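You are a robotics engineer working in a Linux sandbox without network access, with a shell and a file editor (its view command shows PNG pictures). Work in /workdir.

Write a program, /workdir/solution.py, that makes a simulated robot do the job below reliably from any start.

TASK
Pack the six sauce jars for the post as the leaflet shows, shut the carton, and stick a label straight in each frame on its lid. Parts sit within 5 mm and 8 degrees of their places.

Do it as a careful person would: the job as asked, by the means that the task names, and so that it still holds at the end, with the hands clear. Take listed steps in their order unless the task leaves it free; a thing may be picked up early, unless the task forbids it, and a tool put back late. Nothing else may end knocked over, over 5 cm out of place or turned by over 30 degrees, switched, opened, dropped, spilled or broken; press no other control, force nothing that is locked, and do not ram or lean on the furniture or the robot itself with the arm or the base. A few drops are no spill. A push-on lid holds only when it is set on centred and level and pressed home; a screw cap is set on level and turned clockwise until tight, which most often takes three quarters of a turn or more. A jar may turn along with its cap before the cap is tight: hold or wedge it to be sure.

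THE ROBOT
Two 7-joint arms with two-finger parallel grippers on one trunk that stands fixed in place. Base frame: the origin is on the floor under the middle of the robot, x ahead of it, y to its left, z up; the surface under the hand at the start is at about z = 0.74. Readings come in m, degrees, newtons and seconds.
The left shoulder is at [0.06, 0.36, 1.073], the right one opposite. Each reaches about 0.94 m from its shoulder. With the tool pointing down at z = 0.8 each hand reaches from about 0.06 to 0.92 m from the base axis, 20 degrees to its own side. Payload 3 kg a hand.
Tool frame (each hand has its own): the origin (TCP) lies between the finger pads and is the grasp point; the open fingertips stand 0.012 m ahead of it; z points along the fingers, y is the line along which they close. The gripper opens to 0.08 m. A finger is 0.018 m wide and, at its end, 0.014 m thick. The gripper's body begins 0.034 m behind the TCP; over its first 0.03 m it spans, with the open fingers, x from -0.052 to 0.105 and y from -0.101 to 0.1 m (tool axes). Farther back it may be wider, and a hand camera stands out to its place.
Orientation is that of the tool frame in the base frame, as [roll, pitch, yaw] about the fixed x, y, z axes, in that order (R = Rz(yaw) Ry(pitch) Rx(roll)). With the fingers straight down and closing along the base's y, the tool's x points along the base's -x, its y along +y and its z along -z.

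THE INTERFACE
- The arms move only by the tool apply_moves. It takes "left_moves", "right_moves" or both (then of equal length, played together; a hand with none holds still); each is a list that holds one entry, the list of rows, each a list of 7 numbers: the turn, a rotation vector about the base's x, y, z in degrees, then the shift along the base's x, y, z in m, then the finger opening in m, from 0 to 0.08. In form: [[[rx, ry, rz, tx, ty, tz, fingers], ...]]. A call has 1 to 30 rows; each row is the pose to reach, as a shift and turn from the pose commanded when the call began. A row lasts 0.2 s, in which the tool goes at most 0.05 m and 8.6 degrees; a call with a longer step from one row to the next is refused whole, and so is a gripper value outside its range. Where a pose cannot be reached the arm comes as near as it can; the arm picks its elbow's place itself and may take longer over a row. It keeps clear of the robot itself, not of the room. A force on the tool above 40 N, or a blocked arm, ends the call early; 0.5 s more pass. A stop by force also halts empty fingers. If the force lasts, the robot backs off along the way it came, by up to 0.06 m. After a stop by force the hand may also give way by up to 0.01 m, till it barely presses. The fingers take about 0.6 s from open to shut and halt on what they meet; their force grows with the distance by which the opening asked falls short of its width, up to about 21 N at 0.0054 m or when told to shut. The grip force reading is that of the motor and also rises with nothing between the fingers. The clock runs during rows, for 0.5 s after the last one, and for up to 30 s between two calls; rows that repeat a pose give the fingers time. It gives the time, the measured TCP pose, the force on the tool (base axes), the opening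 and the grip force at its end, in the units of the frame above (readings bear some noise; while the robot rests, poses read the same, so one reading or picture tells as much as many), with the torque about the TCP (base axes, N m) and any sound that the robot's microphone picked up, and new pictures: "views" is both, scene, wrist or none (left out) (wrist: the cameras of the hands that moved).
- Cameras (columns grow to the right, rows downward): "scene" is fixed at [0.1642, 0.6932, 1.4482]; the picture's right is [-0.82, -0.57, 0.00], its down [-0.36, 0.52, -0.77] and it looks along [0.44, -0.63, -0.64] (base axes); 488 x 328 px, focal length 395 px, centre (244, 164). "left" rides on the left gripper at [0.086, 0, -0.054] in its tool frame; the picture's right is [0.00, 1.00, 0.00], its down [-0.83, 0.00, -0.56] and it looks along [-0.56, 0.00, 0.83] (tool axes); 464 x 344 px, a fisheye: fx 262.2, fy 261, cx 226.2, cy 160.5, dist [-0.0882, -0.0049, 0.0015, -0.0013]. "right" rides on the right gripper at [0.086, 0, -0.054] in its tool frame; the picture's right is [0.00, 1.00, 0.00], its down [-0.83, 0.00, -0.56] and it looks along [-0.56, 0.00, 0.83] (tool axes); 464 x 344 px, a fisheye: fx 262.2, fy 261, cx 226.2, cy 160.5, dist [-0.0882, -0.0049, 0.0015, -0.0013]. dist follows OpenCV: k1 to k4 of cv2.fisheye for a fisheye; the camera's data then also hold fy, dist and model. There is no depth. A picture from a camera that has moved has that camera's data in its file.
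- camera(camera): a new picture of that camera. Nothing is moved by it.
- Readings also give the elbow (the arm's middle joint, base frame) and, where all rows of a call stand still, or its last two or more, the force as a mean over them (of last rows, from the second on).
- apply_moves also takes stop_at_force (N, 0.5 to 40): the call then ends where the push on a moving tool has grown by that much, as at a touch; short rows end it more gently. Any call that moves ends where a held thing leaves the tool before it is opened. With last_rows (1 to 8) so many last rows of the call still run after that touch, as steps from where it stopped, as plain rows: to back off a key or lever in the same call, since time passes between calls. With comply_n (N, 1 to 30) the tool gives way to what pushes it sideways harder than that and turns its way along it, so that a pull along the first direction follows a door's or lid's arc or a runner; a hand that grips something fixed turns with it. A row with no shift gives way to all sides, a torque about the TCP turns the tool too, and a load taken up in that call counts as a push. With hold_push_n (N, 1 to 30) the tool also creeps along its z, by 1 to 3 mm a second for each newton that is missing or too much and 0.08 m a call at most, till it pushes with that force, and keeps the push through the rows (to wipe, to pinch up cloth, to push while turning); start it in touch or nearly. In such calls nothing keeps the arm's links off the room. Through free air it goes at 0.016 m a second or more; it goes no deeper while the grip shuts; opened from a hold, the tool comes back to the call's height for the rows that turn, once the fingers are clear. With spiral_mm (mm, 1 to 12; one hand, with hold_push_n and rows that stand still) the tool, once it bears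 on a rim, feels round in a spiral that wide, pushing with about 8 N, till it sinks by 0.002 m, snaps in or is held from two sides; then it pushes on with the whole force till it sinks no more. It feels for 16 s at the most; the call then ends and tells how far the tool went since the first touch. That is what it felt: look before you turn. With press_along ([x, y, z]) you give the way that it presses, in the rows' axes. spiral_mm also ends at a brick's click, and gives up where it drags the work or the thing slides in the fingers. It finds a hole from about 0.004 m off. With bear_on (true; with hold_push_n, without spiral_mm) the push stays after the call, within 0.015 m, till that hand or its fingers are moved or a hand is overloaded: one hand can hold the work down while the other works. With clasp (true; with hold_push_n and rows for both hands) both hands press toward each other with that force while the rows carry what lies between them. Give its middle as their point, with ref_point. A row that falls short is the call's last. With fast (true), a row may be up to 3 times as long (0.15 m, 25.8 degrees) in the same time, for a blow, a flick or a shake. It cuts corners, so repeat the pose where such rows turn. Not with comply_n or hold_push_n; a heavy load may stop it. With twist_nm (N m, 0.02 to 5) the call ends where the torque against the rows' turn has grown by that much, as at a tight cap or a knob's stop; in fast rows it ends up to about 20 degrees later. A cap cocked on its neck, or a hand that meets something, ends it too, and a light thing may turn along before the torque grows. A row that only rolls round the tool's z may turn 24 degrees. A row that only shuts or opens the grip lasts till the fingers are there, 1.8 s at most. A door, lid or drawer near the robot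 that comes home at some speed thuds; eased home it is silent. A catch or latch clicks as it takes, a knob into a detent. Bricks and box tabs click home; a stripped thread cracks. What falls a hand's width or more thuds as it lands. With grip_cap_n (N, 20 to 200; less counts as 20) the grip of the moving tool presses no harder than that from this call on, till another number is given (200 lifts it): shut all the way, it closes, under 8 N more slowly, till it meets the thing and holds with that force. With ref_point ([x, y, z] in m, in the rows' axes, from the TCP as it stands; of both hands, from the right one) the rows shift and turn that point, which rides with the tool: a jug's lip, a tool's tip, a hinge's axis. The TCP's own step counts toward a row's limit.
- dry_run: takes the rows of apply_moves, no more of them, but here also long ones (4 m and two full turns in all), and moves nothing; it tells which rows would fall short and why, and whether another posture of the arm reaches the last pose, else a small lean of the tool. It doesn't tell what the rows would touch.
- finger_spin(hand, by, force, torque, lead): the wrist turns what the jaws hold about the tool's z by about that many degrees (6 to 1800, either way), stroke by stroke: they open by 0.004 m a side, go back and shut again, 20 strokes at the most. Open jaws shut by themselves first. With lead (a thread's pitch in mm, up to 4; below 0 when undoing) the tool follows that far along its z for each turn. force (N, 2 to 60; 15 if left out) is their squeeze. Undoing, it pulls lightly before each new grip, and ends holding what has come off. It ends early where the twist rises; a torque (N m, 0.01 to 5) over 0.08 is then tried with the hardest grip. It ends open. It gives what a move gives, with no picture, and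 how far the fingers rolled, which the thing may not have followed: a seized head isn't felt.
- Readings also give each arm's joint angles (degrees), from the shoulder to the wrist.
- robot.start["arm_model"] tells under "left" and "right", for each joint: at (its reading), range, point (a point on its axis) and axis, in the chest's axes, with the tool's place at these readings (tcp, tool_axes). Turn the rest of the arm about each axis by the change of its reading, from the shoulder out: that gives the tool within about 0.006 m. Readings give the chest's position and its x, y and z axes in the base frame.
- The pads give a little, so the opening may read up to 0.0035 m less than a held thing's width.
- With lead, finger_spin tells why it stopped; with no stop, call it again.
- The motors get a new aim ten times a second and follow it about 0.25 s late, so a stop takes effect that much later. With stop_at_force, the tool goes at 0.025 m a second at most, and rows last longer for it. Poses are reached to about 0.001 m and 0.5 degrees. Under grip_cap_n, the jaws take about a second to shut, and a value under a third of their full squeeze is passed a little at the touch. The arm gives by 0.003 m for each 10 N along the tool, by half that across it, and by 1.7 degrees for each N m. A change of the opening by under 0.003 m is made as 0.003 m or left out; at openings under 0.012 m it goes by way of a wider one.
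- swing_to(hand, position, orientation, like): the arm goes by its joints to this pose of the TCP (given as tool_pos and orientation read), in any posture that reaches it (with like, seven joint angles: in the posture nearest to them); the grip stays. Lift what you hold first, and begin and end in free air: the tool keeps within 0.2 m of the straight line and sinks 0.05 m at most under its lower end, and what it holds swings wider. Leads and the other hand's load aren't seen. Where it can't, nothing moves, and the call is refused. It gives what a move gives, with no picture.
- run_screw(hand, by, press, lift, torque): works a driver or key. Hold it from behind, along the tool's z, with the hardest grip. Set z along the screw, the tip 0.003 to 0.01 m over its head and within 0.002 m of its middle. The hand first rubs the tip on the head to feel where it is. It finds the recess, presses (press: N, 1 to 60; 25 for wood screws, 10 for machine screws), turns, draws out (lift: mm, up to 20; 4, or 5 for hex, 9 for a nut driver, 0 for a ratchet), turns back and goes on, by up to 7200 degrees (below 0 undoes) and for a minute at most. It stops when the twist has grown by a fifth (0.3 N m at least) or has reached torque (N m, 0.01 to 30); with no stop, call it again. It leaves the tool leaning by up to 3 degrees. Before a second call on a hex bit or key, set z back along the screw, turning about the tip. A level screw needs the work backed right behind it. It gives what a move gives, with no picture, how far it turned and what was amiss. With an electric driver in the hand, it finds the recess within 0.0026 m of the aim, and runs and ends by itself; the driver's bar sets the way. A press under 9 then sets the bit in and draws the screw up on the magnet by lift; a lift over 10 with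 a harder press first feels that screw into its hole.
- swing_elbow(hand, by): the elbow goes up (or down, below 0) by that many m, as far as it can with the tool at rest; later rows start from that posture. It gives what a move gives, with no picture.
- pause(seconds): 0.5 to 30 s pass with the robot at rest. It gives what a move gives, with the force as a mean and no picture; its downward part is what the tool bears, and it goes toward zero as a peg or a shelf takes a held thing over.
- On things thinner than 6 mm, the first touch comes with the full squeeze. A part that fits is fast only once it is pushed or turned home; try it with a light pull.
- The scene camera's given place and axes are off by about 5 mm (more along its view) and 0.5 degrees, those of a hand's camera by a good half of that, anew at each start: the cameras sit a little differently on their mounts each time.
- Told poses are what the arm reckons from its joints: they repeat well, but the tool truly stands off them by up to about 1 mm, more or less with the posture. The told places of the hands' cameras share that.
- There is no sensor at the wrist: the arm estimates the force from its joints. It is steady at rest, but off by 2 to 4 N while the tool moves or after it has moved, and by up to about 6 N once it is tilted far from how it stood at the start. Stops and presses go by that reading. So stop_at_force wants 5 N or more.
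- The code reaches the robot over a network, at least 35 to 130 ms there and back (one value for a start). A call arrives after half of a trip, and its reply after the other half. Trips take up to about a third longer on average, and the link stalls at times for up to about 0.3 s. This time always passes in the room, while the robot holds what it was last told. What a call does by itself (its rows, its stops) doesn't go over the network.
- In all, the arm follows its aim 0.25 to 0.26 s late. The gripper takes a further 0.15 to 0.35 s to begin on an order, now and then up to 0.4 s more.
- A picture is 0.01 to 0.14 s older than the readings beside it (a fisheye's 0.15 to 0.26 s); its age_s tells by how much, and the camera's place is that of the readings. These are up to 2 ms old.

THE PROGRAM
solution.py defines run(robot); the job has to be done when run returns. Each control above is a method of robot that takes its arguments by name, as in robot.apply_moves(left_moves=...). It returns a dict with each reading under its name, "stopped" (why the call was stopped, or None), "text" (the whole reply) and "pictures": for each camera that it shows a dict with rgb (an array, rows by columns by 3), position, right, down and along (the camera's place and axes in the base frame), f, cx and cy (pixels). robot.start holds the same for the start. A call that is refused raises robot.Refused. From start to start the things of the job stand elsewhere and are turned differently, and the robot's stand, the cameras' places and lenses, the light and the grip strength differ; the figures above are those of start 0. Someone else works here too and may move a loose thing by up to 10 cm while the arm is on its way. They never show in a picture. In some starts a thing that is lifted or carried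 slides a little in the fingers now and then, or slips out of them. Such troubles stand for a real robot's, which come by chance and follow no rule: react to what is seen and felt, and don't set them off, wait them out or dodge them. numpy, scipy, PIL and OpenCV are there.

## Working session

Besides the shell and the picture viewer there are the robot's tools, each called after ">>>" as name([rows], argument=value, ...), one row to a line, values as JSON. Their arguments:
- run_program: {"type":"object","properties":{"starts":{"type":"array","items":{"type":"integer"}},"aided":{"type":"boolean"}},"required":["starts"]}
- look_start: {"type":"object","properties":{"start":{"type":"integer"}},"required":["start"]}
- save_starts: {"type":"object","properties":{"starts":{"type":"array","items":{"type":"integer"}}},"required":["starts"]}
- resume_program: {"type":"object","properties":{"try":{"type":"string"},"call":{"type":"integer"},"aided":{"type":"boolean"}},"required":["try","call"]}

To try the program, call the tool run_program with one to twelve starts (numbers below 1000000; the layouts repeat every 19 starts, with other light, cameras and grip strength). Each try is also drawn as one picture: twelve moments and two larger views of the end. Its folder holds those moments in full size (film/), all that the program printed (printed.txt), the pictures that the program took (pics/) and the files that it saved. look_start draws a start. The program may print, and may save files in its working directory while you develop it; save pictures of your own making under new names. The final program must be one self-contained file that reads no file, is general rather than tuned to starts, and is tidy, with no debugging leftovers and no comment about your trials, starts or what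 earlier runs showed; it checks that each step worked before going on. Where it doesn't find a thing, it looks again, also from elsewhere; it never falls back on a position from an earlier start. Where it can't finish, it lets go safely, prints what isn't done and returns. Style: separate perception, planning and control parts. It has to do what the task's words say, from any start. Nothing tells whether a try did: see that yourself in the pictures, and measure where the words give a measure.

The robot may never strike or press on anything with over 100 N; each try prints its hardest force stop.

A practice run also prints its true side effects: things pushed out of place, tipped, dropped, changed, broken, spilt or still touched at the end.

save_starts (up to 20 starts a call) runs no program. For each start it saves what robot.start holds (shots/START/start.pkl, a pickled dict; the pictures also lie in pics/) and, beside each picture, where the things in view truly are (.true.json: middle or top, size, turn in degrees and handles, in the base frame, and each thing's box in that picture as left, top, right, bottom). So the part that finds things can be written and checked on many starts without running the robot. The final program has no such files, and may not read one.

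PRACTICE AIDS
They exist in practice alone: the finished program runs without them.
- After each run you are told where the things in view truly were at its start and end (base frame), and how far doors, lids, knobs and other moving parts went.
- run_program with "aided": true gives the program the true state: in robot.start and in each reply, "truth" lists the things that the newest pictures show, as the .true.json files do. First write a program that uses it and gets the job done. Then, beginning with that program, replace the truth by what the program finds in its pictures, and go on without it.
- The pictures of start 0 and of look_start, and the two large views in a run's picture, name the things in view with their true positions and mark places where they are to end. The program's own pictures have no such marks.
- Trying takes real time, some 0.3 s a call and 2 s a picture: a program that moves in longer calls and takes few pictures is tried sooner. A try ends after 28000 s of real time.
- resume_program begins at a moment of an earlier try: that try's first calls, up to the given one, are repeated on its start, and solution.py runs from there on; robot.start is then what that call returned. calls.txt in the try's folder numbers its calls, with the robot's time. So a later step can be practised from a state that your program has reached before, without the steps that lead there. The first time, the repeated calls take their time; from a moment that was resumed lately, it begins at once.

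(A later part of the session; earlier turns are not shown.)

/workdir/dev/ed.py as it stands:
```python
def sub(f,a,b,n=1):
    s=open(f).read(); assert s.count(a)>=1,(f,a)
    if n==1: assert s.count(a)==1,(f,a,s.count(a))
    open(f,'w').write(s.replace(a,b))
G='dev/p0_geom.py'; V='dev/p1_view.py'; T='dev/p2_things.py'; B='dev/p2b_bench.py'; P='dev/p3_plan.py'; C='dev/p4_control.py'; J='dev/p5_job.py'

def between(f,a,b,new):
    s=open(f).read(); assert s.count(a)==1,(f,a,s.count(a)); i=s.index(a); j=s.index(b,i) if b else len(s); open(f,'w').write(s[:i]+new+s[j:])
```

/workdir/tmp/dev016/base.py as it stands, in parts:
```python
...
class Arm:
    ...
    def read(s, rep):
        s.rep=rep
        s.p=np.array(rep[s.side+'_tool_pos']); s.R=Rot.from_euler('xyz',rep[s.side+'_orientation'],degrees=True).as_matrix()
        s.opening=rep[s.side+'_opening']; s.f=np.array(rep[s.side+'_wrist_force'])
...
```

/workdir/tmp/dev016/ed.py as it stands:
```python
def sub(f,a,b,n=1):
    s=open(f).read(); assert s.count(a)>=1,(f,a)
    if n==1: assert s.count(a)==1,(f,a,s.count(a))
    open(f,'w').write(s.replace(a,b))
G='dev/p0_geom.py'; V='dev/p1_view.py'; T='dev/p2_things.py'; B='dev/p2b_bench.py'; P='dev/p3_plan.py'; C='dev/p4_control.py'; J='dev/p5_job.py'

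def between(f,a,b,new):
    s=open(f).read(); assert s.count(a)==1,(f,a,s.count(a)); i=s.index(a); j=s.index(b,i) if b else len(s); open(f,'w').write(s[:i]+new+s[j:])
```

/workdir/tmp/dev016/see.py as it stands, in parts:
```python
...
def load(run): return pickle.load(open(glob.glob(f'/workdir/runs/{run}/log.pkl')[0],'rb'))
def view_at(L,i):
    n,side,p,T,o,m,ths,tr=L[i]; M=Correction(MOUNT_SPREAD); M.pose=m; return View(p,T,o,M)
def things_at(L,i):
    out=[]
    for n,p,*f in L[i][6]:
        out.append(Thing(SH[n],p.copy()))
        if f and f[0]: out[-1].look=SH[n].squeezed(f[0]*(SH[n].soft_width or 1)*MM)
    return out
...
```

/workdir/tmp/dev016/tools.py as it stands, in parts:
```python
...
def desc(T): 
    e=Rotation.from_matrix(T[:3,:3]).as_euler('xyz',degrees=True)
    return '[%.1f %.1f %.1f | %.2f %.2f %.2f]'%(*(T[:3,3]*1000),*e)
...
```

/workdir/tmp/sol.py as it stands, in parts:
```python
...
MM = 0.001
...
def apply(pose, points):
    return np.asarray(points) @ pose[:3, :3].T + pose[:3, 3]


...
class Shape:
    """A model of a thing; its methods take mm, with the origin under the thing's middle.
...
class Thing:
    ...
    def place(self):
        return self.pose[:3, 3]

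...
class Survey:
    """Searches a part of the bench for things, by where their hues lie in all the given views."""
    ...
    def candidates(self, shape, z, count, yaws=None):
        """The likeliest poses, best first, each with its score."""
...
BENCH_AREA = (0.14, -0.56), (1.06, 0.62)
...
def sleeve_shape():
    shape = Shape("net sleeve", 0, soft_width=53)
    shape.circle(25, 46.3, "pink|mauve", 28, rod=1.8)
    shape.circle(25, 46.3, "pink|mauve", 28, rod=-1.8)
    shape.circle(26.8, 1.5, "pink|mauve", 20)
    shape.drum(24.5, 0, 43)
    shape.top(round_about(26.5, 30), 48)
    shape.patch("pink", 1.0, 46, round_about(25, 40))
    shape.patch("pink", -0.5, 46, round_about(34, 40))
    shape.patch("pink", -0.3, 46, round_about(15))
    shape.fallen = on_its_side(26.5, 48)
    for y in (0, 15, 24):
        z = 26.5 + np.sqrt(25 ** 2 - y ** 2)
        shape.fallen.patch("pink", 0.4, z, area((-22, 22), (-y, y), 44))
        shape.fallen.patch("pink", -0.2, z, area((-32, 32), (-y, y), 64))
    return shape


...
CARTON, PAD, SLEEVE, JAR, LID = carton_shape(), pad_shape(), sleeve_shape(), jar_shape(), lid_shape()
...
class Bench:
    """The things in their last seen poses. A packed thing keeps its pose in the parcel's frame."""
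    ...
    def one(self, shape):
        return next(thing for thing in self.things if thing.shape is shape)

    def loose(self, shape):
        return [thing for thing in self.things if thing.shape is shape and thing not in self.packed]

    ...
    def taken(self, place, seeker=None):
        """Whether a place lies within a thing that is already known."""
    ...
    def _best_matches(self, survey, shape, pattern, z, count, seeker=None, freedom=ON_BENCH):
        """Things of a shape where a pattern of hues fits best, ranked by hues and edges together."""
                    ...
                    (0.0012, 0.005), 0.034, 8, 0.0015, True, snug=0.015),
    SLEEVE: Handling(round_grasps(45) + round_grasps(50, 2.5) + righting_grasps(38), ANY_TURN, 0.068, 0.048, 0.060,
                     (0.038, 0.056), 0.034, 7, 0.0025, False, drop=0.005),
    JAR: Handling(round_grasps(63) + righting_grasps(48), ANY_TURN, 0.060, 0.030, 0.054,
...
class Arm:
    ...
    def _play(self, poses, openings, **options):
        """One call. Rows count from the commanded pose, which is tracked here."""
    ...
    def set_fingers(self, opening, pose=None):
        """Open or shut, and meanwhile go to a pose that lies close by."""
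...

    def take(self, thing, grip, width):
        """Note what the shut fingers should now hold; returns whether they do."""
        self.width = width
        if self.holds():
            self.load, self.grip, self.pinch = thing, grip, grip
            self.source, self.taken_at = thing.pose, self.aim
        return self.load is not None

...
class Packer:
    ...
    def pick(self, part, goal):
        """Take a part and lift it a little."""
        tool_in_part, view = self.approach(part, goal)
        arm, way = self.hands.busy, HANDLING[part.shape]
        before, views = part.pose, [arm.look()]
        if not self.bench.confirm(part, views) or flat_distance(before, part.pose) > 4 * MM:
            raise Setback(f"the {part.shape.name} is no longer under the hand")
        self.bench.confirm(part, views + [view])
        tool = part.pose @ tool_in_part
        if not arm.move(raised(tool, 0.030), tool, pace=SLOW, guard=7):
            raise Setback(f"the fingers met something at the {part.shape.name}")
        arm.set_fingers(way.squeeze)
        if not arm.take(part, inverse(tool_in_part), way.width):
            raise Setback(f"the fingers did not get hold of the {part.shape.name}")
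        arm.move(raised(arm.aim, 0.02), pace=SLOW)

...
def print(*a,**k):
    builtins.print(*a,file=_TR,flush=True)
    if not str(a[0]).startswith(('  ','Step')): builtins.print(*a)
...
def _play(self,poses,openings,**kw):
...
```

```bash
cd /workdir; cat > tmp/e.py <<'EOF'
exec(open('dev/ed.py').read())
sub(C,"""    def take(self, thing, grip, width):
""","""    def shut(self, opening):
        \"\"\"Close the fingers, and wait till a soft thing has stopped quivering between them.\"\"\"
        for _ in range(8):
            before = self.opening
            self._play([self.aim] * 2, [opening] * 2)
            if abs(self.opening - before) < 0.5 * MM and not self.stopped:
                return

    def take(self, thing, grip, width):
""")
sub(J,"        arm.set_fingers(way.squeeze)\n","        arm.shut(way.squeeze)\n")
sub(P,"""ANY_TURN, 0.068, 0.048, 0.060,
                     (0.038, 0.056), 0.034, 7, 0.0025, False, drop=0.005),""","""ANY_TURN, 0.068, 0.0, 0.060,
                     (0.024, 0.045), 0.034, 7, 0.0025, False, drop=0.009),""")
sub(T,'Shape("net sleeve", 0, soft_width=53)','Shape("net sleeve", 0, soft_width=51)')
EOF
python3 tmp/e.py; cat > dev/t18.py <<'EOF'
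exec(open('dev/see.py').read().split("if __name__")[0])
L=load('040_start111')
for idx in ([56],[57],[58],[59],[57,58,59],[60,61,62,63,64,65]):
    vs=[view_at(L,i) for i in idx]; B=Bench(); B.things=things_at(L,idx[0]); B.parcel=B.one(CARTON)
    th=min(B.loose(SLEEVE),key=lambda t:np.linalg.norm(t.place-(0.5877,0.1595,0.754))); th.level=0.74
    r=0.22 if len(idx)<6 else 1
    sv=Survey(vs,np.maximum(th.place[:2]-r,BENCH_AREA[0]),np.minimum(th.place[:2]+r,BENCH_AREA[1]))
    print(idx)
    for s,p in [c for c in sv.candidates(SLEEVE.fallen,0.74,30) if not B.taken(c[1][:3,3],th)][:3]: print('   cand %.2f'%s,desc(p))
    for m in B._best_matches(sv,SLEEVE,SLEEVE.fallen,0.74,1,th): print('   best',desc(m.pose),apply(m.pose,[0,0,0.024]),m.support,m.marks_seen)
EOF
python3 dev/t18.py
```

```text
[56]
   cand 0.66 [496.7 14.5 740.0 | 0.00 0.00 0.00]
   cand 0.64 [493.7 -6.5 740.0 | 0.00 0.00 115.00]
   cand 0.44 [652.7 209.5 740.0 | 0.00 0.00 95.00]
   best [504.1 -24.8 766.5 | -111.17 90.00 0.00] [ 0.495 -0.002  0.767] 0.5 36
[57]
   cand 0.72 [496.7 -0.5 740.0 | 0.00 0.00 120.00]
   cand 0.21 [610.7 -45.5 740.0 | 0.00 0.00 60.00]
   cand 0.16 [376.7 68.5 740.0 | 0.00 0.00 55.00]
   best [505.8 -26.9 766.5 | -119.50 90.00 0.00] [ 0.494 -0.006  0.766] 0.6896551724137931 29
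[58]
   cand 1.10 [493.7 2.5 740.0 | 0.00 0.00 15.00]
   cand 0.67 [370.7 11.5 740.0 | 0.00 0.00 115.00]
   cand 0.59 [376.7 -45.5 740.0 | 0.00 0.00 130.00]
   best [470.6 -2.6 766.5 | -23.31 90.00 0.00] [0.493 0.007 0.767] 0.4909090909090909 55
[59]
   cand 1.09 [499.7 -6.5 740.0 | 0.00 0.00 105.00]
   cand 0.47 [661.7 209.5 740.0 | 0.00 0.00 75.00]
   cand 0.18 [652.7 -33.5 740.0 | 0.00 0.00 95.00]
   best [503.7 -28.3 766.5 | -109.97 90.00 0.00] [ 0.496 -0.006  0.767] 0.4666666666666667 30
[57, 58, 59]
   cand 1.03 [496.7 -3.5 740.0 | 0.00 0.00 15.00]
   cand 0.52 [376.7 5.5 740.0 | 0.00 0.00 80.00]
   cand 0.20 [610.7 -45.5 740.0 | 0.00 0.00 60.00]
   best [472.1 -10.1 766.5 | -17.96 90.00 0.00] [ 0.495 -0.003  0.767] 0.6323529411764706 136
[60, 61, 62, 63, 64, 65]
   cand 1.02 [494.0 -2.0 740.0 | 0.00 0.00 15.00]
   cand 0.76 [413.0 -224.0 740.0 | 0.00 0.00 170.00]
   cand 0.74 [371.0 -188.0 740.0 | 0.00 0.00 105.00]
   best [471.9 -10.0 766.5 | -18.42 90.00 0.00] [ 0.495 -0.002  0.767] 0.5469613259668509 181<sys>:0: UserWarning: Gimbal lock detected. Setting third angle to zero since it is not possible to uniquely determine all angles.
```

```bash
cd /workdir && ls dev tmp | head -100 && wc -l dev/p*.py && cat dev/build.sh
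```

```text
dev:
base.py
build.sh
crop.py
d0.py
e1.py
e2.py
e3.py
e4.py
e5.py
e6.py
e7.py
e8.py
ed.py
env.py
held.py
lab.sh
lb.sh
mkresume.py
mont.py
p0_geom.py
p1_view.py
p2_things.py
p2b_bench.py
p3_plan.py
p4_control.py
p5_job.py
see.py
show.py
sv.py
t1.py
t10.py
t11.py
t12.py
t13.py
t14.py
t15.py
t16.py
t17.py
t18.py
t2.py
t3.py
t4.py
t5.py
t6.py
t7.py
t8.py
t9.py
tail.py
tools.py
tr.sh
x_control.py
xl.py
xl2.py
xlabel.py
xp.py
xs.py
xstate.py
xstate13.py
xw.py
xw2.py

tmp:
a.png
b.png
c.png
cand0.pkl
cand10.pkl
d.png
dev016
e.py
final_v1.py
mont0.png
mont1.png
mounts0.pkl
o0.txt
o1.txt
o2.txt
p3_021.py
p4_021.py
p5_021.py
q.py
r7.py
s0_left.png
s0_right.png
s0_scene.png
sol.py
stock0.pkl
stock1.pkl
stock10.pkl
stock11.pkl
stock12.pkl
stock13.pkl
stock14.pkl
stock15.pkl
stock16.pkl
stock17.pkl
stock18.pkl
stock2.pkl
stock3.pkl
   80 dev/p0_geom.py
  458 dev/p1_view.py
  176 dev/p2_things.py
  183 dev/p2b_bench.py
  433 dev/p3_plan.py
  124 dev/p4_control.py
  502 dev/p5_job.py
 1956 total
#!/bin/bash
cd /workdir
cat dev/p0_geom.py dev/p1_view.py dev/p2_things.py dev/p2b_bench.py dev/p3_plan.py dev/p4_control.py dev/p5_job.py > tmp/sol.py
for f in "$@"; do cat dev/$f.py >> tmp/sol.py; done
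python3 -c "compile(open('tmp/sol.py').read(),'s','exec')" && cp tmp/sol.py solution.py && wc -l solution.py
```

```bash
cd /workdir && cat dev/p0_geom.py dev/p1_view.py
```

```text
import contextlib
import copy
import itertools
from dataclasses import dataclass

import cv2
import numpy as np
from scipy import ndimage
from scipy.spatial.transform import Rotation

# ---------------------------------------------------------------------------
# Geometry: poses are 4 x 4 matrices, lengths are in m, angles in degrees
# ---------------------------------------------------------------------------

MM = 0.001
X, Y, Z = np.eye(3)
DOWN = np.diag([-1.0, 1.0, -1.0, 1.0])      # fingers down, hand camera looking ahead


def shift(x=0.0, y=0.0, z=0.0):
    pose = np.eye(4)
    pose[:3, 3] = x, y, z
    return pose


def turn(axis, degrees):
    pose = np.eye(4)
    pose[:3, :3] = Rotation.from_rotvec(np.asarray(axis) * degrees, degrees=True).as_matrix()
    return pose


def upright(x, y, z, yaw=0.0):
    return shift(x, y, z) @ turn(Z, yaw)


def raised(pose, height):
    return shift(z=height) @ pose


def inverse(pose):
    out = np.eye(4)
    out[:3, :3] = pose[:3, :3].T
    out[:3, 3] = -pose[:3, :3].T @ pose[:3, 3]
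    return out


def apply(pose, points):
    return np.asarray(points) @ pose[:3, :3].T + pose[:3, 3]


def nudged(pose, twist):
    """The pose after a small shift and turn (radians), both in its own axes."""
    step = shift(*twist[:3])
    step[:3, :3] = Rotation.from_rotvec(twist[3:]).as_matrix()
    return pose @ step


def twist_of(pose):
    return np.r_[pose[:3, 3], Rotation.from_matrix(pose[:3, :3]).as_rotvec()]


def yaw_of(pose):
    return np.degrees(np.arctan2(pose[1, 0] - pose[0, 1], pose[0, 0] + pose[1, 1]))


def lean_of(pose):
    return np.degrees(np.arccos(np.clip(pose[2, 2], -1, 1)))


def wrap(degrees, period=360.0):
    return (degrees + period / 2) % period - period / 2


def unit(vectors):
    return vectors / np.maximum(np.linalg.norm(vectors, axis=-1, keepdims=True), 1e-12)


def flat_distance(a, b):
    return float(np.linalg.norm(a[:2, 3] - b[:2, 3]))

# ---------------------------------------------------------------------------
# Perception 1: pictures, and fitting models of known things to their edges
# ---------------------------------------------------------------------------

def hand_blocks(opening, margin=0.0):
    """The gripper as boxes (middle, half size) in the tool frame."""
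    blocks = [((0, 0, -70 * MM), (31 * MM, 104 * MM, 36 * MM))]
    for side in (-1, 1):
        y = opening / 2
        blocks.append(((0, side * (y + 7 * MM), 1 * MM), (9 * MM, 7.5 * MM, 11 * MM)))
        blocks.append(((0, side * (y + 12 * MM), -15 * MM), (10.5 * MM, 10 * MM, 7 * MM)))
        blocks.append(((0, side * (y + 16 * MM), -28 * MM), (10.5 * MM, 11 * MM, 7 * MM)))
    return [(np.array(middle), np.array(half) + margin) for middle, half in blocks]


def crosses_box(eye, points, middle, half):
    """Which of the sight lines from the eye to the points pass through a box."""
    way = points - eye
    way = np.where(np.abs(way) < 1e-9, 1e-9, way)
    low, high = (middle - half - eye) / way, (middle + half - eye) / way
    enter, leave = np.minimum(low, high).max(axis=-1), np.maximum(low, high).min(axis=-1)
    return (enter < leave) & (enter < 1) & (leave > 0)


def crosses_drum(eye, points, radius, bottom, top):
    """Which of the sight lines pass through a cylinder round the z axis."""
    way = points - eye
    a = np.maximum((way[..., :2] ** 2).sum(axis=-1), 1e-12)
    b = way[..., :2] @ eye[:2]
    root = np.sqrt(np.maximum(b * b - a * (eye[:2] @ eye[:2] - radius ** 2), 0))
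    rise = np.where(np.abs(way[..., 2]) < 1e-9, 1e-9, way[..., 2])
    low, high = (bottom - eye[2]) / rise, (top - eye[2]) / rise
    enter = np.maximum((-b - root) / a, np.minimum(low, high))
    leave = np.minimum((-b + root) / a, np.maximum(low, high))
    return (enter < leave) & (enter < 1) & (leave > 0)


class Correction:
    """How far a hand camera truly sits from its told place, and how far it may."""

    def __init__(self, freedom):
        self.pose, self.freedom = np.eye(4), freedom


class View:
    """One picture of a hand camera, balanced so that the bench is grey."""

    LENS_RADIUS = 252
    TINTS = {"light": (0.30, 0.45, 0.25), "brown": (1, 0, -1), "gold": (0.3, 0.9, -1.2),
             "red": (1, -1, 0), "pink": (1.3, -1.4, 0.1), "mauve": (0.9, -1.95, 1.05),
             "yellow": (0.3, 1.0, -0.6), "dark": (-0.30, -0.45, -0.25)}
    HUES = {"brown": ((0.30, -0.35), (0.10, 0.14)), "gold": ((0.21, -0.85), (0.14, 0.35)),
            "red": ((1.10, -0.15), (0.60, 0.30)), "pink": ((0.27, 0.05), (0.14, 0.09)),
            "white": ((0.02, -0.02), (0.15, 0.15))}     # middle and width of log(r/g), log(b/g)

    def __init__(self, picture, tool, opening, mount):
        axes = np.column_stack([picture["right"], picture["down"], picture["along"]])
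        self.told = shift(*picture["position"])
        self.told[:3, :3] = Rotation.from_matrix(axes).as_matrix()
        self.tool, self.opening = tool, opening
        self.mount, self.stance = mount, Correction(ARM_SPREAD)     # for all its pictures, and for this one
        self.in_the_way = []                                        # the other hand, if it is in the picture
        self.focal = np.array([picture["f"], picture.get("fy", picture["f"])])
        self.centre = np.array([picture["cx"], picture["cy"]]) - 0.5
        self.bend = np.r_[1.0, picture.get("dist", np.zeros(4))]
        raw = picture["rgb"].astype(np.float32)
        self.size = raw.shape[1::-1]
        self.grid = np.stack(np.meshgrid(*map(np.arange, self.size)), axis=-1).astype(float)
        self.open = self._open_pixels()
        self.rgb = raw / self._bench_colour(raw)
        self.layers = {}

    @property
    def pose(self):
        return self.told @ self.mount.pose @ self.stance.pose

    @property
    def eye(self):
        return self.pose[:3, 3]

    def _open_pixels(self):
        """Pixels inside the lens circle that do not show the hand itself."""
        coarse = self.grid[::2, ::2]
        to_tool = inverse(self.tool)
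        eye, far = apply(to_tool, self.eye), apply(to_tool, self.eye + self.rays(coarse))
        free = np.linalg.norm(coarse - self.centre, axis=-1) < self.LENS_RADIUS
        for middle, half in hand_blocks(self.opening, 2.5 * MM):
            free &= ~crosses_box(eye, far, middle, half)
        free[[0, -1], :] = free[:, [0, -1]] = False
        return cv2.resize(free.astype(np.uint8), self.size, interpolation=cv2.INTER_NEAREST) > 0

    def _bench_colour(self, raw):
        """The bench is the bluest of the large, fairly bright areas."""
        pixels = cv2.blur(raw, (5, 5))[self.open][::7] + 1
        pixels = pixels[pixels.sum(axis=1) > 0.7 * np.median(pixels.sum(axis=1))]
        warmth = pixels[:, 0] / pixels[:, 2]
        low, high = np.percentile(warmth, [4, 22])
        return np.median(pixels[(warmth >= low) & (warmth <= high)], axis=0).astype(np.float32)

    def layer(self, tint):
        if tint not in self.layers:
            self.layers[tint] = self.rgb @ np.float32(self.TINTS[tint])
        return self.layers[tint]

    def likeness(self, hue):
        """How well each pixel matches a hue (0 to 1); white also has to be lighter than the bench."""
        if ("hue", hue) not in self.layers:
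            logs = np.log(cv2.GaussianBlur(self.rgb, (0, 0), 0.8) + 0.03)
            middle, width = np.float32(self.HUES[hue])
            match = 1 / (1 + (((logs[..., ::2] - logs[..., 1:2] - middle) / width) ** 2).sum(axis=-1) ** 2)
            if hue == "white":
                match = np.clip(logs[..., 1] / 0.5, -0.5, match)
            self.layers["hue", hue] = match
        return self.layers["hue", hue]

    def project(self, points):
        local = apply(inverse(self.pose), points)
        across = np.maximum(np.hypot(local[..., 0], local[..., 1]), 1e-9)
        angle = np.minimum(np.arctan2(across, local[..., 2]), 1.5)
        radius = angle * np.polyval(self.bend[::-1], angle ** 2)
        return self.centre + self.focal * local[..., :2] * (radius / across)[..., None]

    def rays(self, pixels):
        flat = (np.asarray(pixels, float) - self.centre) / self.focal
        radius = np.maximum(np.linalg.norm(flat, axis=-1), 1e-9)
        angles = np.linspace(0, 1.5, 300)
        angle = np.interp(radius, angles * np.polyval(self.bend[::-1], angles ** 2), angles)
        local = np.concatenate([flat * (np.sin(angle) / radius)[..., None], np.cos(angle)[..., None]], axis=-1)
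        return local @ self.pose[:3, :3].T

    def shows(self, pixels):
        column = np.clip(np.rint(pixels[..., 0]).astype(int), 0, self.size[0] - 1)
        row = np.clip(np.rint(pixels[..., 1]).astype(int), 0, self.size[1] - 1)
        return self.open[row, column]

    @staticmethod
    def sample(layer, pixels):
        return ndimage.map_coordinates(layer, [pixels[..., 1], pixels[..., 0]], order=1, mode="nearest")


def span(low, high, step):
    return np.linspace(low, high, 1 + int(np.ceil(abs(high - low) / step)))


def round_about(radius, count=24):
    angles = np.linspace(0, 2 * np.pi, count, endpoint=False)
    return radius * np.column_stack([np.cos(angles), np.sin(angles)])


def area(x_range, y_range, step=6.0):
    return np.array(list(itertools.product(span(*x_range, step), span(*y_range, step))))


def border(half_x, half_y, step=6.0):
    points = area((-half_x, half_x), (-half_y, half_y), step)
    return points[(np.abs(points) > np.array([half_x, half_y]) - 0.01).any(axis=1)]


class Shape:
    """A model of a thing; its methods take mm, with the origin under the thing's middle.

    Marks lie along its edges. Each has a place, the edge's direction, a direction towards
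    the side on which its tint is stronger, and the radius of the rod whose outline it is.
    Patches say where a hue is expected (or not, with a weight below zero).
    Boxes and drums block the sight; the points on their tops keep the hands away.
    """

    def __init__(self, name, period, soft_width=None, held_tint=None):
        self.name, self.period = name, period       # it looks the same when turned by period
        self.soft_width = soft_width                # its free width between the fingers, if it gives
        self.held_tint = held_tint                  # if its edges look different in the hand's shadow
        self.guesses = [np.eye(4)]                  # poses that a match of its patches may stand for
        self.fallen = None                          # a shape with the patches of its look when it lies on its side
        self.points, self.tangents, self.inward, self.tops = np.zeros((4, 0, 3))
        self.radii, self.tints = np.zeros(0), np.zeros(0, dtype="U12")
        self.boxes, self.drums, self.patches = [], [], []

    def marks(self, points, tangents, inward, tint, rod=0.0):
        count = len(points)
        self.points = np.vstack([self.points, points * MM])
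        self.tangents = np.vstack([self.tangents, np.broadcast_to(tangents, (count, 3))])
        self.inward = np.vstack([self.inward, np.broadcast_to(inward, (count, 3))])
        self.radii = np.r_[self.radii, np.full(count, rod * MM)]
        self.tints = np.r_[self.tints, [tint] * count]

    def line(self, start, end, inward, tint, count, rod=0.0):
        start, end = np.array(start, float), np.array(end, float)
        shares = (np.arange(count)[:, None] + 1.0) / (count + 1)
        self.marks(start + shares * (end - start), unit(end - start), inward, tint, rod)

    def rectangle(self, half_x, half_y, z, tint, counts, sense=1, x=0.0, y=0.0):
        for side in (-1, 1):
            self.line((x - half_x, y + side * half_y, z), (x + half_x, y + side * half_y, z),
                      -sense * side * Y, tint, counts[0])
            self.line((x + side * half_x, y - half_y, z), (x + side * half_x, y + half_y, z),
                      -sense * side * X, tint, counts[1])

    def circle(self, radius, z, tint, count, sense=1, y=0.0, rod=0.0, inward=None):
        outward = np.column_stack([round_about(1.0, count), np.zeros(count)])
        self.marks(outward * radius + (0, y, z), np.cross(Z, outward),
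                   -sense * outward if inward is None else inward, tint, rod)

    def include(self, other, offset):
        """Take over the marks of another shape."""
        for index in range(len(other.points)):
            self.marks(other.points[[index]] / MM + offset, other.tangents[index], other.inward[index],
                       other.tints[index], other.radii[index] / MM)

    def patch(self, hue, weight, z, *points):
        self.patches.append((hue, weight, z * MM, np.vstack(points) * MM))

    def top(self, points, z):
        self.tops = np.vstack([self.tops, np.column_stack([points, np.broadcast_to(z, len(points))]) * MM])

    def box(self, x_range, y_range, z_range):
        low, high = np.array([x_range, y_range, z_range], float).T * MM
        self.boxes.append(((low + high) / 2, np.abs(high - low) / 2))
        self.top(area(x_range, y_range), z_range[1])

    def drum(self, radius, bottom, top):
        self.drums.append((radius * MM, bottom * MM, top * MM))

    def squeezed(self, opening):
        """Its look in a grip along y."""
        factor = min(opening / (self.soft_width * MM), 1.0) if self.soft_width else 1.0
        look, scale = copy.copy(self), np.array([1, factor, 1])
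        look.points, look.tangents = self.points * scale, unit(self.tangents * scale)
        look.boxes = [(middle * scale, half * scale) for middle, half in self.boxes]
        look.drums = [(radius * factor, bottom, top) for radius, bottom, top in self.drums]
        look.tints = np.full(len(self.tints), self.held_tint) if self.held_tint else self.tints
        return look

    def blocks(self, eye, points, margin):
        hidden = np.zeros(points.shape[:-1], bool)
        for middle, half in self.boxes:
            hidden |= crosses_box(eye, points, middle, np.maximum(half + margin, 1e-5))
        for radius, bottom, top in self.drums:
            hidden |= crosses_drum(eye, points, radius + margin, bottom - margin, top + margin)
        return hidden


class Thing:
    """A shape at a pose, with how well the pictures bore that pose out (0 to 1)."""

    def __init__(self, shape, pose):
        self.shape, self.look, self.pose = shape, shape, pose
        self.support, self.marks_seen = 0.0, 0
        self.level = pose[2, 3]     # the height at which it was first found

    @property
    def place(self):
        return self.pose[:3, 3]

    @property
    def held(self):
        return self.look is not self.shape

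    def hides(self, eye, points, margin):
        to_local = inverse(self.pose)
        return self.look.blocks(apply(to_local, eye), apply(to_local, points), margin)

    def outline(self, view, others=()):
        """The marks in sight: their places, pixels, picture normals and tints."""
        shape, axes = self.look, self.pose[:3, :3]
        points, tangents = apply(self.pose, shape.points), shape.tangents @ axes.T
        sight = unit(points - view.eye)
        across = np.cross(tangents, points - view.eye)
        miss = np.maximum(np.linalg.norm(across, axis=1), 1e-9)         # by which each edge passes the eye
        broad = (miss > 0.3 * np.linalg.norm(points - view.eye, axis=1)) & (miss > 1.2 * np.abs(shape.radii))
        across = unit(across)
        facing = (across * (shape.inward @ axes.T)).sum(axis=1)
        across *= np.where(shape.radii != 0, np.sign(shape.radii), np.sign(facing))[:, None]
        points = points - across * (miss * np.tan(np.arcsin(np.minimum(np.abs(shape.radii) / miss, 0.9))))[:, None]
        pixels = view.project(points)
        along = unit(view.project(points + tangents * MM) - pixels)
        normals = np.column_stack([-along[:, 1], along[:, 0]])
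        normals *= np.sign(((view.project(points + across * MM) - pixels) * normals).sum(axis=1))[:, None]
        seen = broad & view.shows(pixels) & ((np.abs(facing) > 0.1) | (shape.radii != 0))
        seen &= ~self.hides(view.eye, points, -0.3 * MM)
        beside = points - 0.4 * MM * across       # these tints do not show against the thing's own faces
        seen &= ~np.isin(shape.tints, ("brown", "gold")) | ~self.hides(view.eye, 2 * beside - view.eye, 0)
        for other in {*others, *view.in_the_way}:
            if other is not self and np.linalg.norm(other.place - self.place) < 0.3:
                seen &= ~other.hides(view.eye, points - 2 * MM * sight, 1.0 * MM)
        return points[seen], pixels[seen], normals[seen], shape.tints[seen]


def edge_profiles(view, pixels, normals, tints, reach):
    """How strongly each mark's edge shows at offsets along its normal."""
    offsets = np.arange(-reach - 1.0, reach + 1.01, 0.5)
    along = np.column_stack([normals[:, 1], -normals[:, 0]])
    spots = (pixels[:, None, None] + offsets[:, None, None] * normals[:, None, None]
             + np.array([-1.0, 0.0, 1.0])[:, None] * along[:, None, None])
    light = view.sample(view.layer("light"), spots).mean(axis=2)
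    strength = np.zeros((len(pixels), len(offsets) - 2))
    for tint in np.unique(tints):
        rows = tints == tint
        for name in tint.split("|"):
            if name == "line":
                profile = light[rows]
                padded = np.pad(profile, ((0, 0), (3, 3)), mode="edge")
                value = (np.minimum(padded[:, :-6], padded[:, 6:]) - profile)[:, 1:-1] * 2
            else:
                profile = view.sample(view.layer(name), spots[rows]).mean(axis=2)
                value = profile[:, 2:] - profile[:, :-2]
            strength[rows] = np.maximum(strength[rows], value)
    return offsets[1:-1], strength / (light.mean(axis=1, keepdims=True) + 0.3)


def find_edges(view, pixels, normals, tints, reach):
    """For each mark: the offset in pixels to its edge, and a weight from 0 to 1."""
    offsets, strength = edge_profiles(view, pixels, normals, tints, reach)
    left, middle, right = strength[:, :-2], strength[:, 1:-1], strength[:, 2:]
    peaks = np.where((middle >= left) & (middle > right), middle, 0)
    best = np.argmax(np.sqrt(peaks) * np.exp(-0.5 * (offsets[1:-1] / reach) ** 2), axis=1)
    rows = np.arange(len(pixels))
    a, b, c = left[rows, best], middle[rows, best], right[rows, best]
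    offset = offsets[1:-1][best] + 0.5 * np.clip((c - a) / np.maximum(2 * (2 * b - a - c), 1e-6), -0.5, 0.5)
    return offset, np.clip((peaks[rows, best] - 0.015) / 0.045, 0, 1)


def edge_equations(thing, view, others, reach):
    """Offsets of the edges, weights, and their rates with the thing's and the camera's twist."""
    points, pixels, normals, tints = thing.outline(view, others)
    if len(points) == 0:
        return np.zeros(0), np.zeros(0), np.zeros((0, 6)), np.zeros((0, 6))
    offset, weight = find_edges(view, pixels, normals, tints, reach)
    rate = np.column_stack([((view.project(points + axis * 1e-4) - pixels) * normals).sum(axis=1) / 1e-4
                            for axis in (X, Y, Z)])

    def by_twist(pose):
        return np.hstack([rate @ pose[:3, :3], np.cross(points - pose[:3, 3], rate) @ pose[:3, :3]])

    return offset, weight, by_twist(thing.pose), -by_twist(view.pose)


def spread(x, y, z, roll, pitch, yaw):
    """How far a pose may stray, in mm and degrees about its own axes."""
    return np.maximum(np.r_[np.array([x, y, z]) * MM, np.radians([roll, pitch, yaw])], 1e-6)


def in_own_axes(freedom, pose):
    """A spread in the axes of a thing at a pose, from that in the axes round it."""
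    return (freedom.reshape(2, 3) @ np.abs(pose[:3, :3])).ravel()


ON_BENCH = spread(30, 30, 0, 0, 0, 20)
MOUNT_SPREAD = spread(3, 3, 3, 0.3, 0.3, 0.3)
ARM_SPREAD = spread(0.3, 0.3, 0.3, 0.04, 0.04, 0.04)
OTHER_ARM_SPREAD = spread(1.5, 1.5, 1.5, 0.2, 0.2, 0.2)
EDGE_NOISE = 1.0        # pixels; generous, since neighbouring marks err alike


def fit(things, views, freedom=ON_BENCH, others=(), reaches=(6, 4, 3, 2, 1.5, 1.5), mounts=()):
    """Move the things (and the given camera mounts) until their edges match the pictures."""
    corrections = [*mounts, *(view.stance for view in views)]
    bodies = [*things, *corrections]
    homes = [thing.pose for thing in things] + [np.eye(4)] * len(corrections)
    spreads = np.array(np.broadcast_to(freedom, (len(things), 6)))
    spreads[[thing.shape.period == 0 for thing in things], 5] = 1e-6
    spreads = np.concatenate([spreads.ravel(), *(correction.freedom for correction in corrections)])
    for reach in reaches:
        strayed = np.concatenate([twist_of(inverse(home) @ body.pose) for home, body in zip(homes, bodies)])
        matrix, pull = np.diag(spreads ** -2.0), -strayed / spreads ** 2
        agreed, seen = np.zeros((2, len(things)))
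        for view, (index, thing) in itertools.product(views, enumerate(things)):
            offset, weight, by_thing, by_camera = edge_equations(thing, view, [*things, *others], reach)
            agreed[index] += ((weight > 0.2) & (np.abs(offset) < 1.0)).sum()
            seen[index] += len(offset)
            rows = np.zeros((len(offset), len(bodies), 6))
            rows[:, index] = by_thing
            rows[:, [body in (view.mount, view.stance) for body in bodies]] = by_camera[:, None]
            rows = rows.reshape(len(offset), len(spreads))
            weight = weight / (1 + (offset / (0.45 * reach)) ** 2) / EDGE_NOISE ** 2
            matrix += rows.T @ (rows * weight[:, None])
            pull += rows.T @ (offset * weight)
        for body, step in zip(bodies, np.linalg.solve(matrix, pull).reshape(-1, 6)):
            body.pose = nudged(body.pose, step)
    for thing, good, count in zip(things, agreed, seen):
        thing.support, thing.marks_seen = good / max(count, 1), int(count)


def evidence(thing, pose, views):
    """How many of a thing's marks would lie near edges if it had this pose."""
    trial, total = copy.copy(thing), 0.0
    trial.pose = pose
    for view in views:
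        _, pixels, normals, tints = trial.outline(view)
        if len(pixels):
            offset, weight = find_edges(view, pixels, normals, tints, 4)
            total += (weight * np.exp(-(offset / 3) ** 2)).sum()
    return total


def fit_from(guesses, things, views, freedom, others):
    """Fit things, the first one from the best of several guesses at its pose. The first guess is favoured."""
    thing, homes = things[0], [body.pose for body in things[1:]]

    def attempt(guess, bonus=0):
        for body, pose in zip(things, [guess, *homes]):
            body.pose = pose
        fit(things, views, freedom, others)
        return (thing.marks_seen * (thing.support - 0.3) + bonus,
                [(body.pose, body.support, body.marks_seen) for body in things])

    results = [attempt(guesses[0], 5)]
    if thing.support < 0.88 and thing.marks_seen:
        least = 0.7 * evidence(thing, thing.pose, views)
        ranked = sorted(((evidence(thing, guess, views), guess) for guess in guesses[1:]), key=lambda pair: -pair[0])
        results += [attempt(guess) for score, guess in ranked[:3] if score > least]
    for body, outcome in zip(things, max(results, key=lambda result: result[0])[1]):
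        body.pose, body.support, body.marks_seen = outcome


class Survey:
    """Searches a part of the bench for things, by where their hues lie in all the given views."""

    CELL = 3 * MM
    UNSEEN = 0.2        # likeness given to cells that no view shows

    def __init__(self, views, low, high):
        self.views, self.low, self.maps = views, np.array(low, float), {}
        self.grid = np.stack(np.meshgrid(*(np.arange(a, b, self.CELL) for a, b in zip(low, high)),
                                         indexing="ij"), axis=-1)

    def level(self, hue, z):
        """The mean likeness to a hue at a height; near views count most."""
        if (hue, round(z, 4)) not in self.maps:
            points = np.dstack([self.grid, np.full(self.grid.shape[:2], z)])
            weights = np.full(self.grid.shape[:2], 0.1)
            total = weights * self.UNSEEN
            for view in self.views:
                pixels = view.project(points).astype(np.float32)
                weight = view.shows(pixels) / ((points - view.eye) ** 2).sum(axis=-1)
                total += weight * cv2.remap(view.likeness(hue), pixels, None, cv2.INTER_LINEAR)
                weights += weight
            self.maps[hue, round(z, 4)] = np.float32(total / weights)
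        return self.maps[hue, round(z, 4)]

    def scores(self, shape, z, yaw):
        total = 0.0
        for hue, weight, height, points in shape.patches:
            cells = np.rint(points @ turn(Z, yaw)[:2, :2].T / self.CELL).astype(int)
            half = np.abs(cells).max()
            kernel = np.zeros((2 * half + 1, 2 * half + 1), np.float32)
            np.add.at(kernel, tuple((cells + half).T), weight / len(cells))
            total = total + cv2.filter2D(self.level(hue, z + height), -1, kernel, borderType=cv2.BORDER_REPLICATE)
        return total

    def candidates(self, shape, z, count, yaws=None):
        """The likeliest poses, best first, each with its score."""
        yaws = np.arange(0.0, max(shape.period, 1.0), 5.0) if yaws is None else yaws
        stack = np.array([self.scores(shape, z, yaw) for yaw in yaws])
        best = stack.max(axis=0)
        peaks = np.argwhere(best == ndimage.maximum_filter(best, size=13))
        peaks = sorted(map(tuple, peaks), key=lambda cell: -best[cell])[:count]
        return [(best[cell], upright(*self.grid[cell], z, yaws[np.argmax(stack[(slice(None), *cell)])]))
                for cell in peaks]
```

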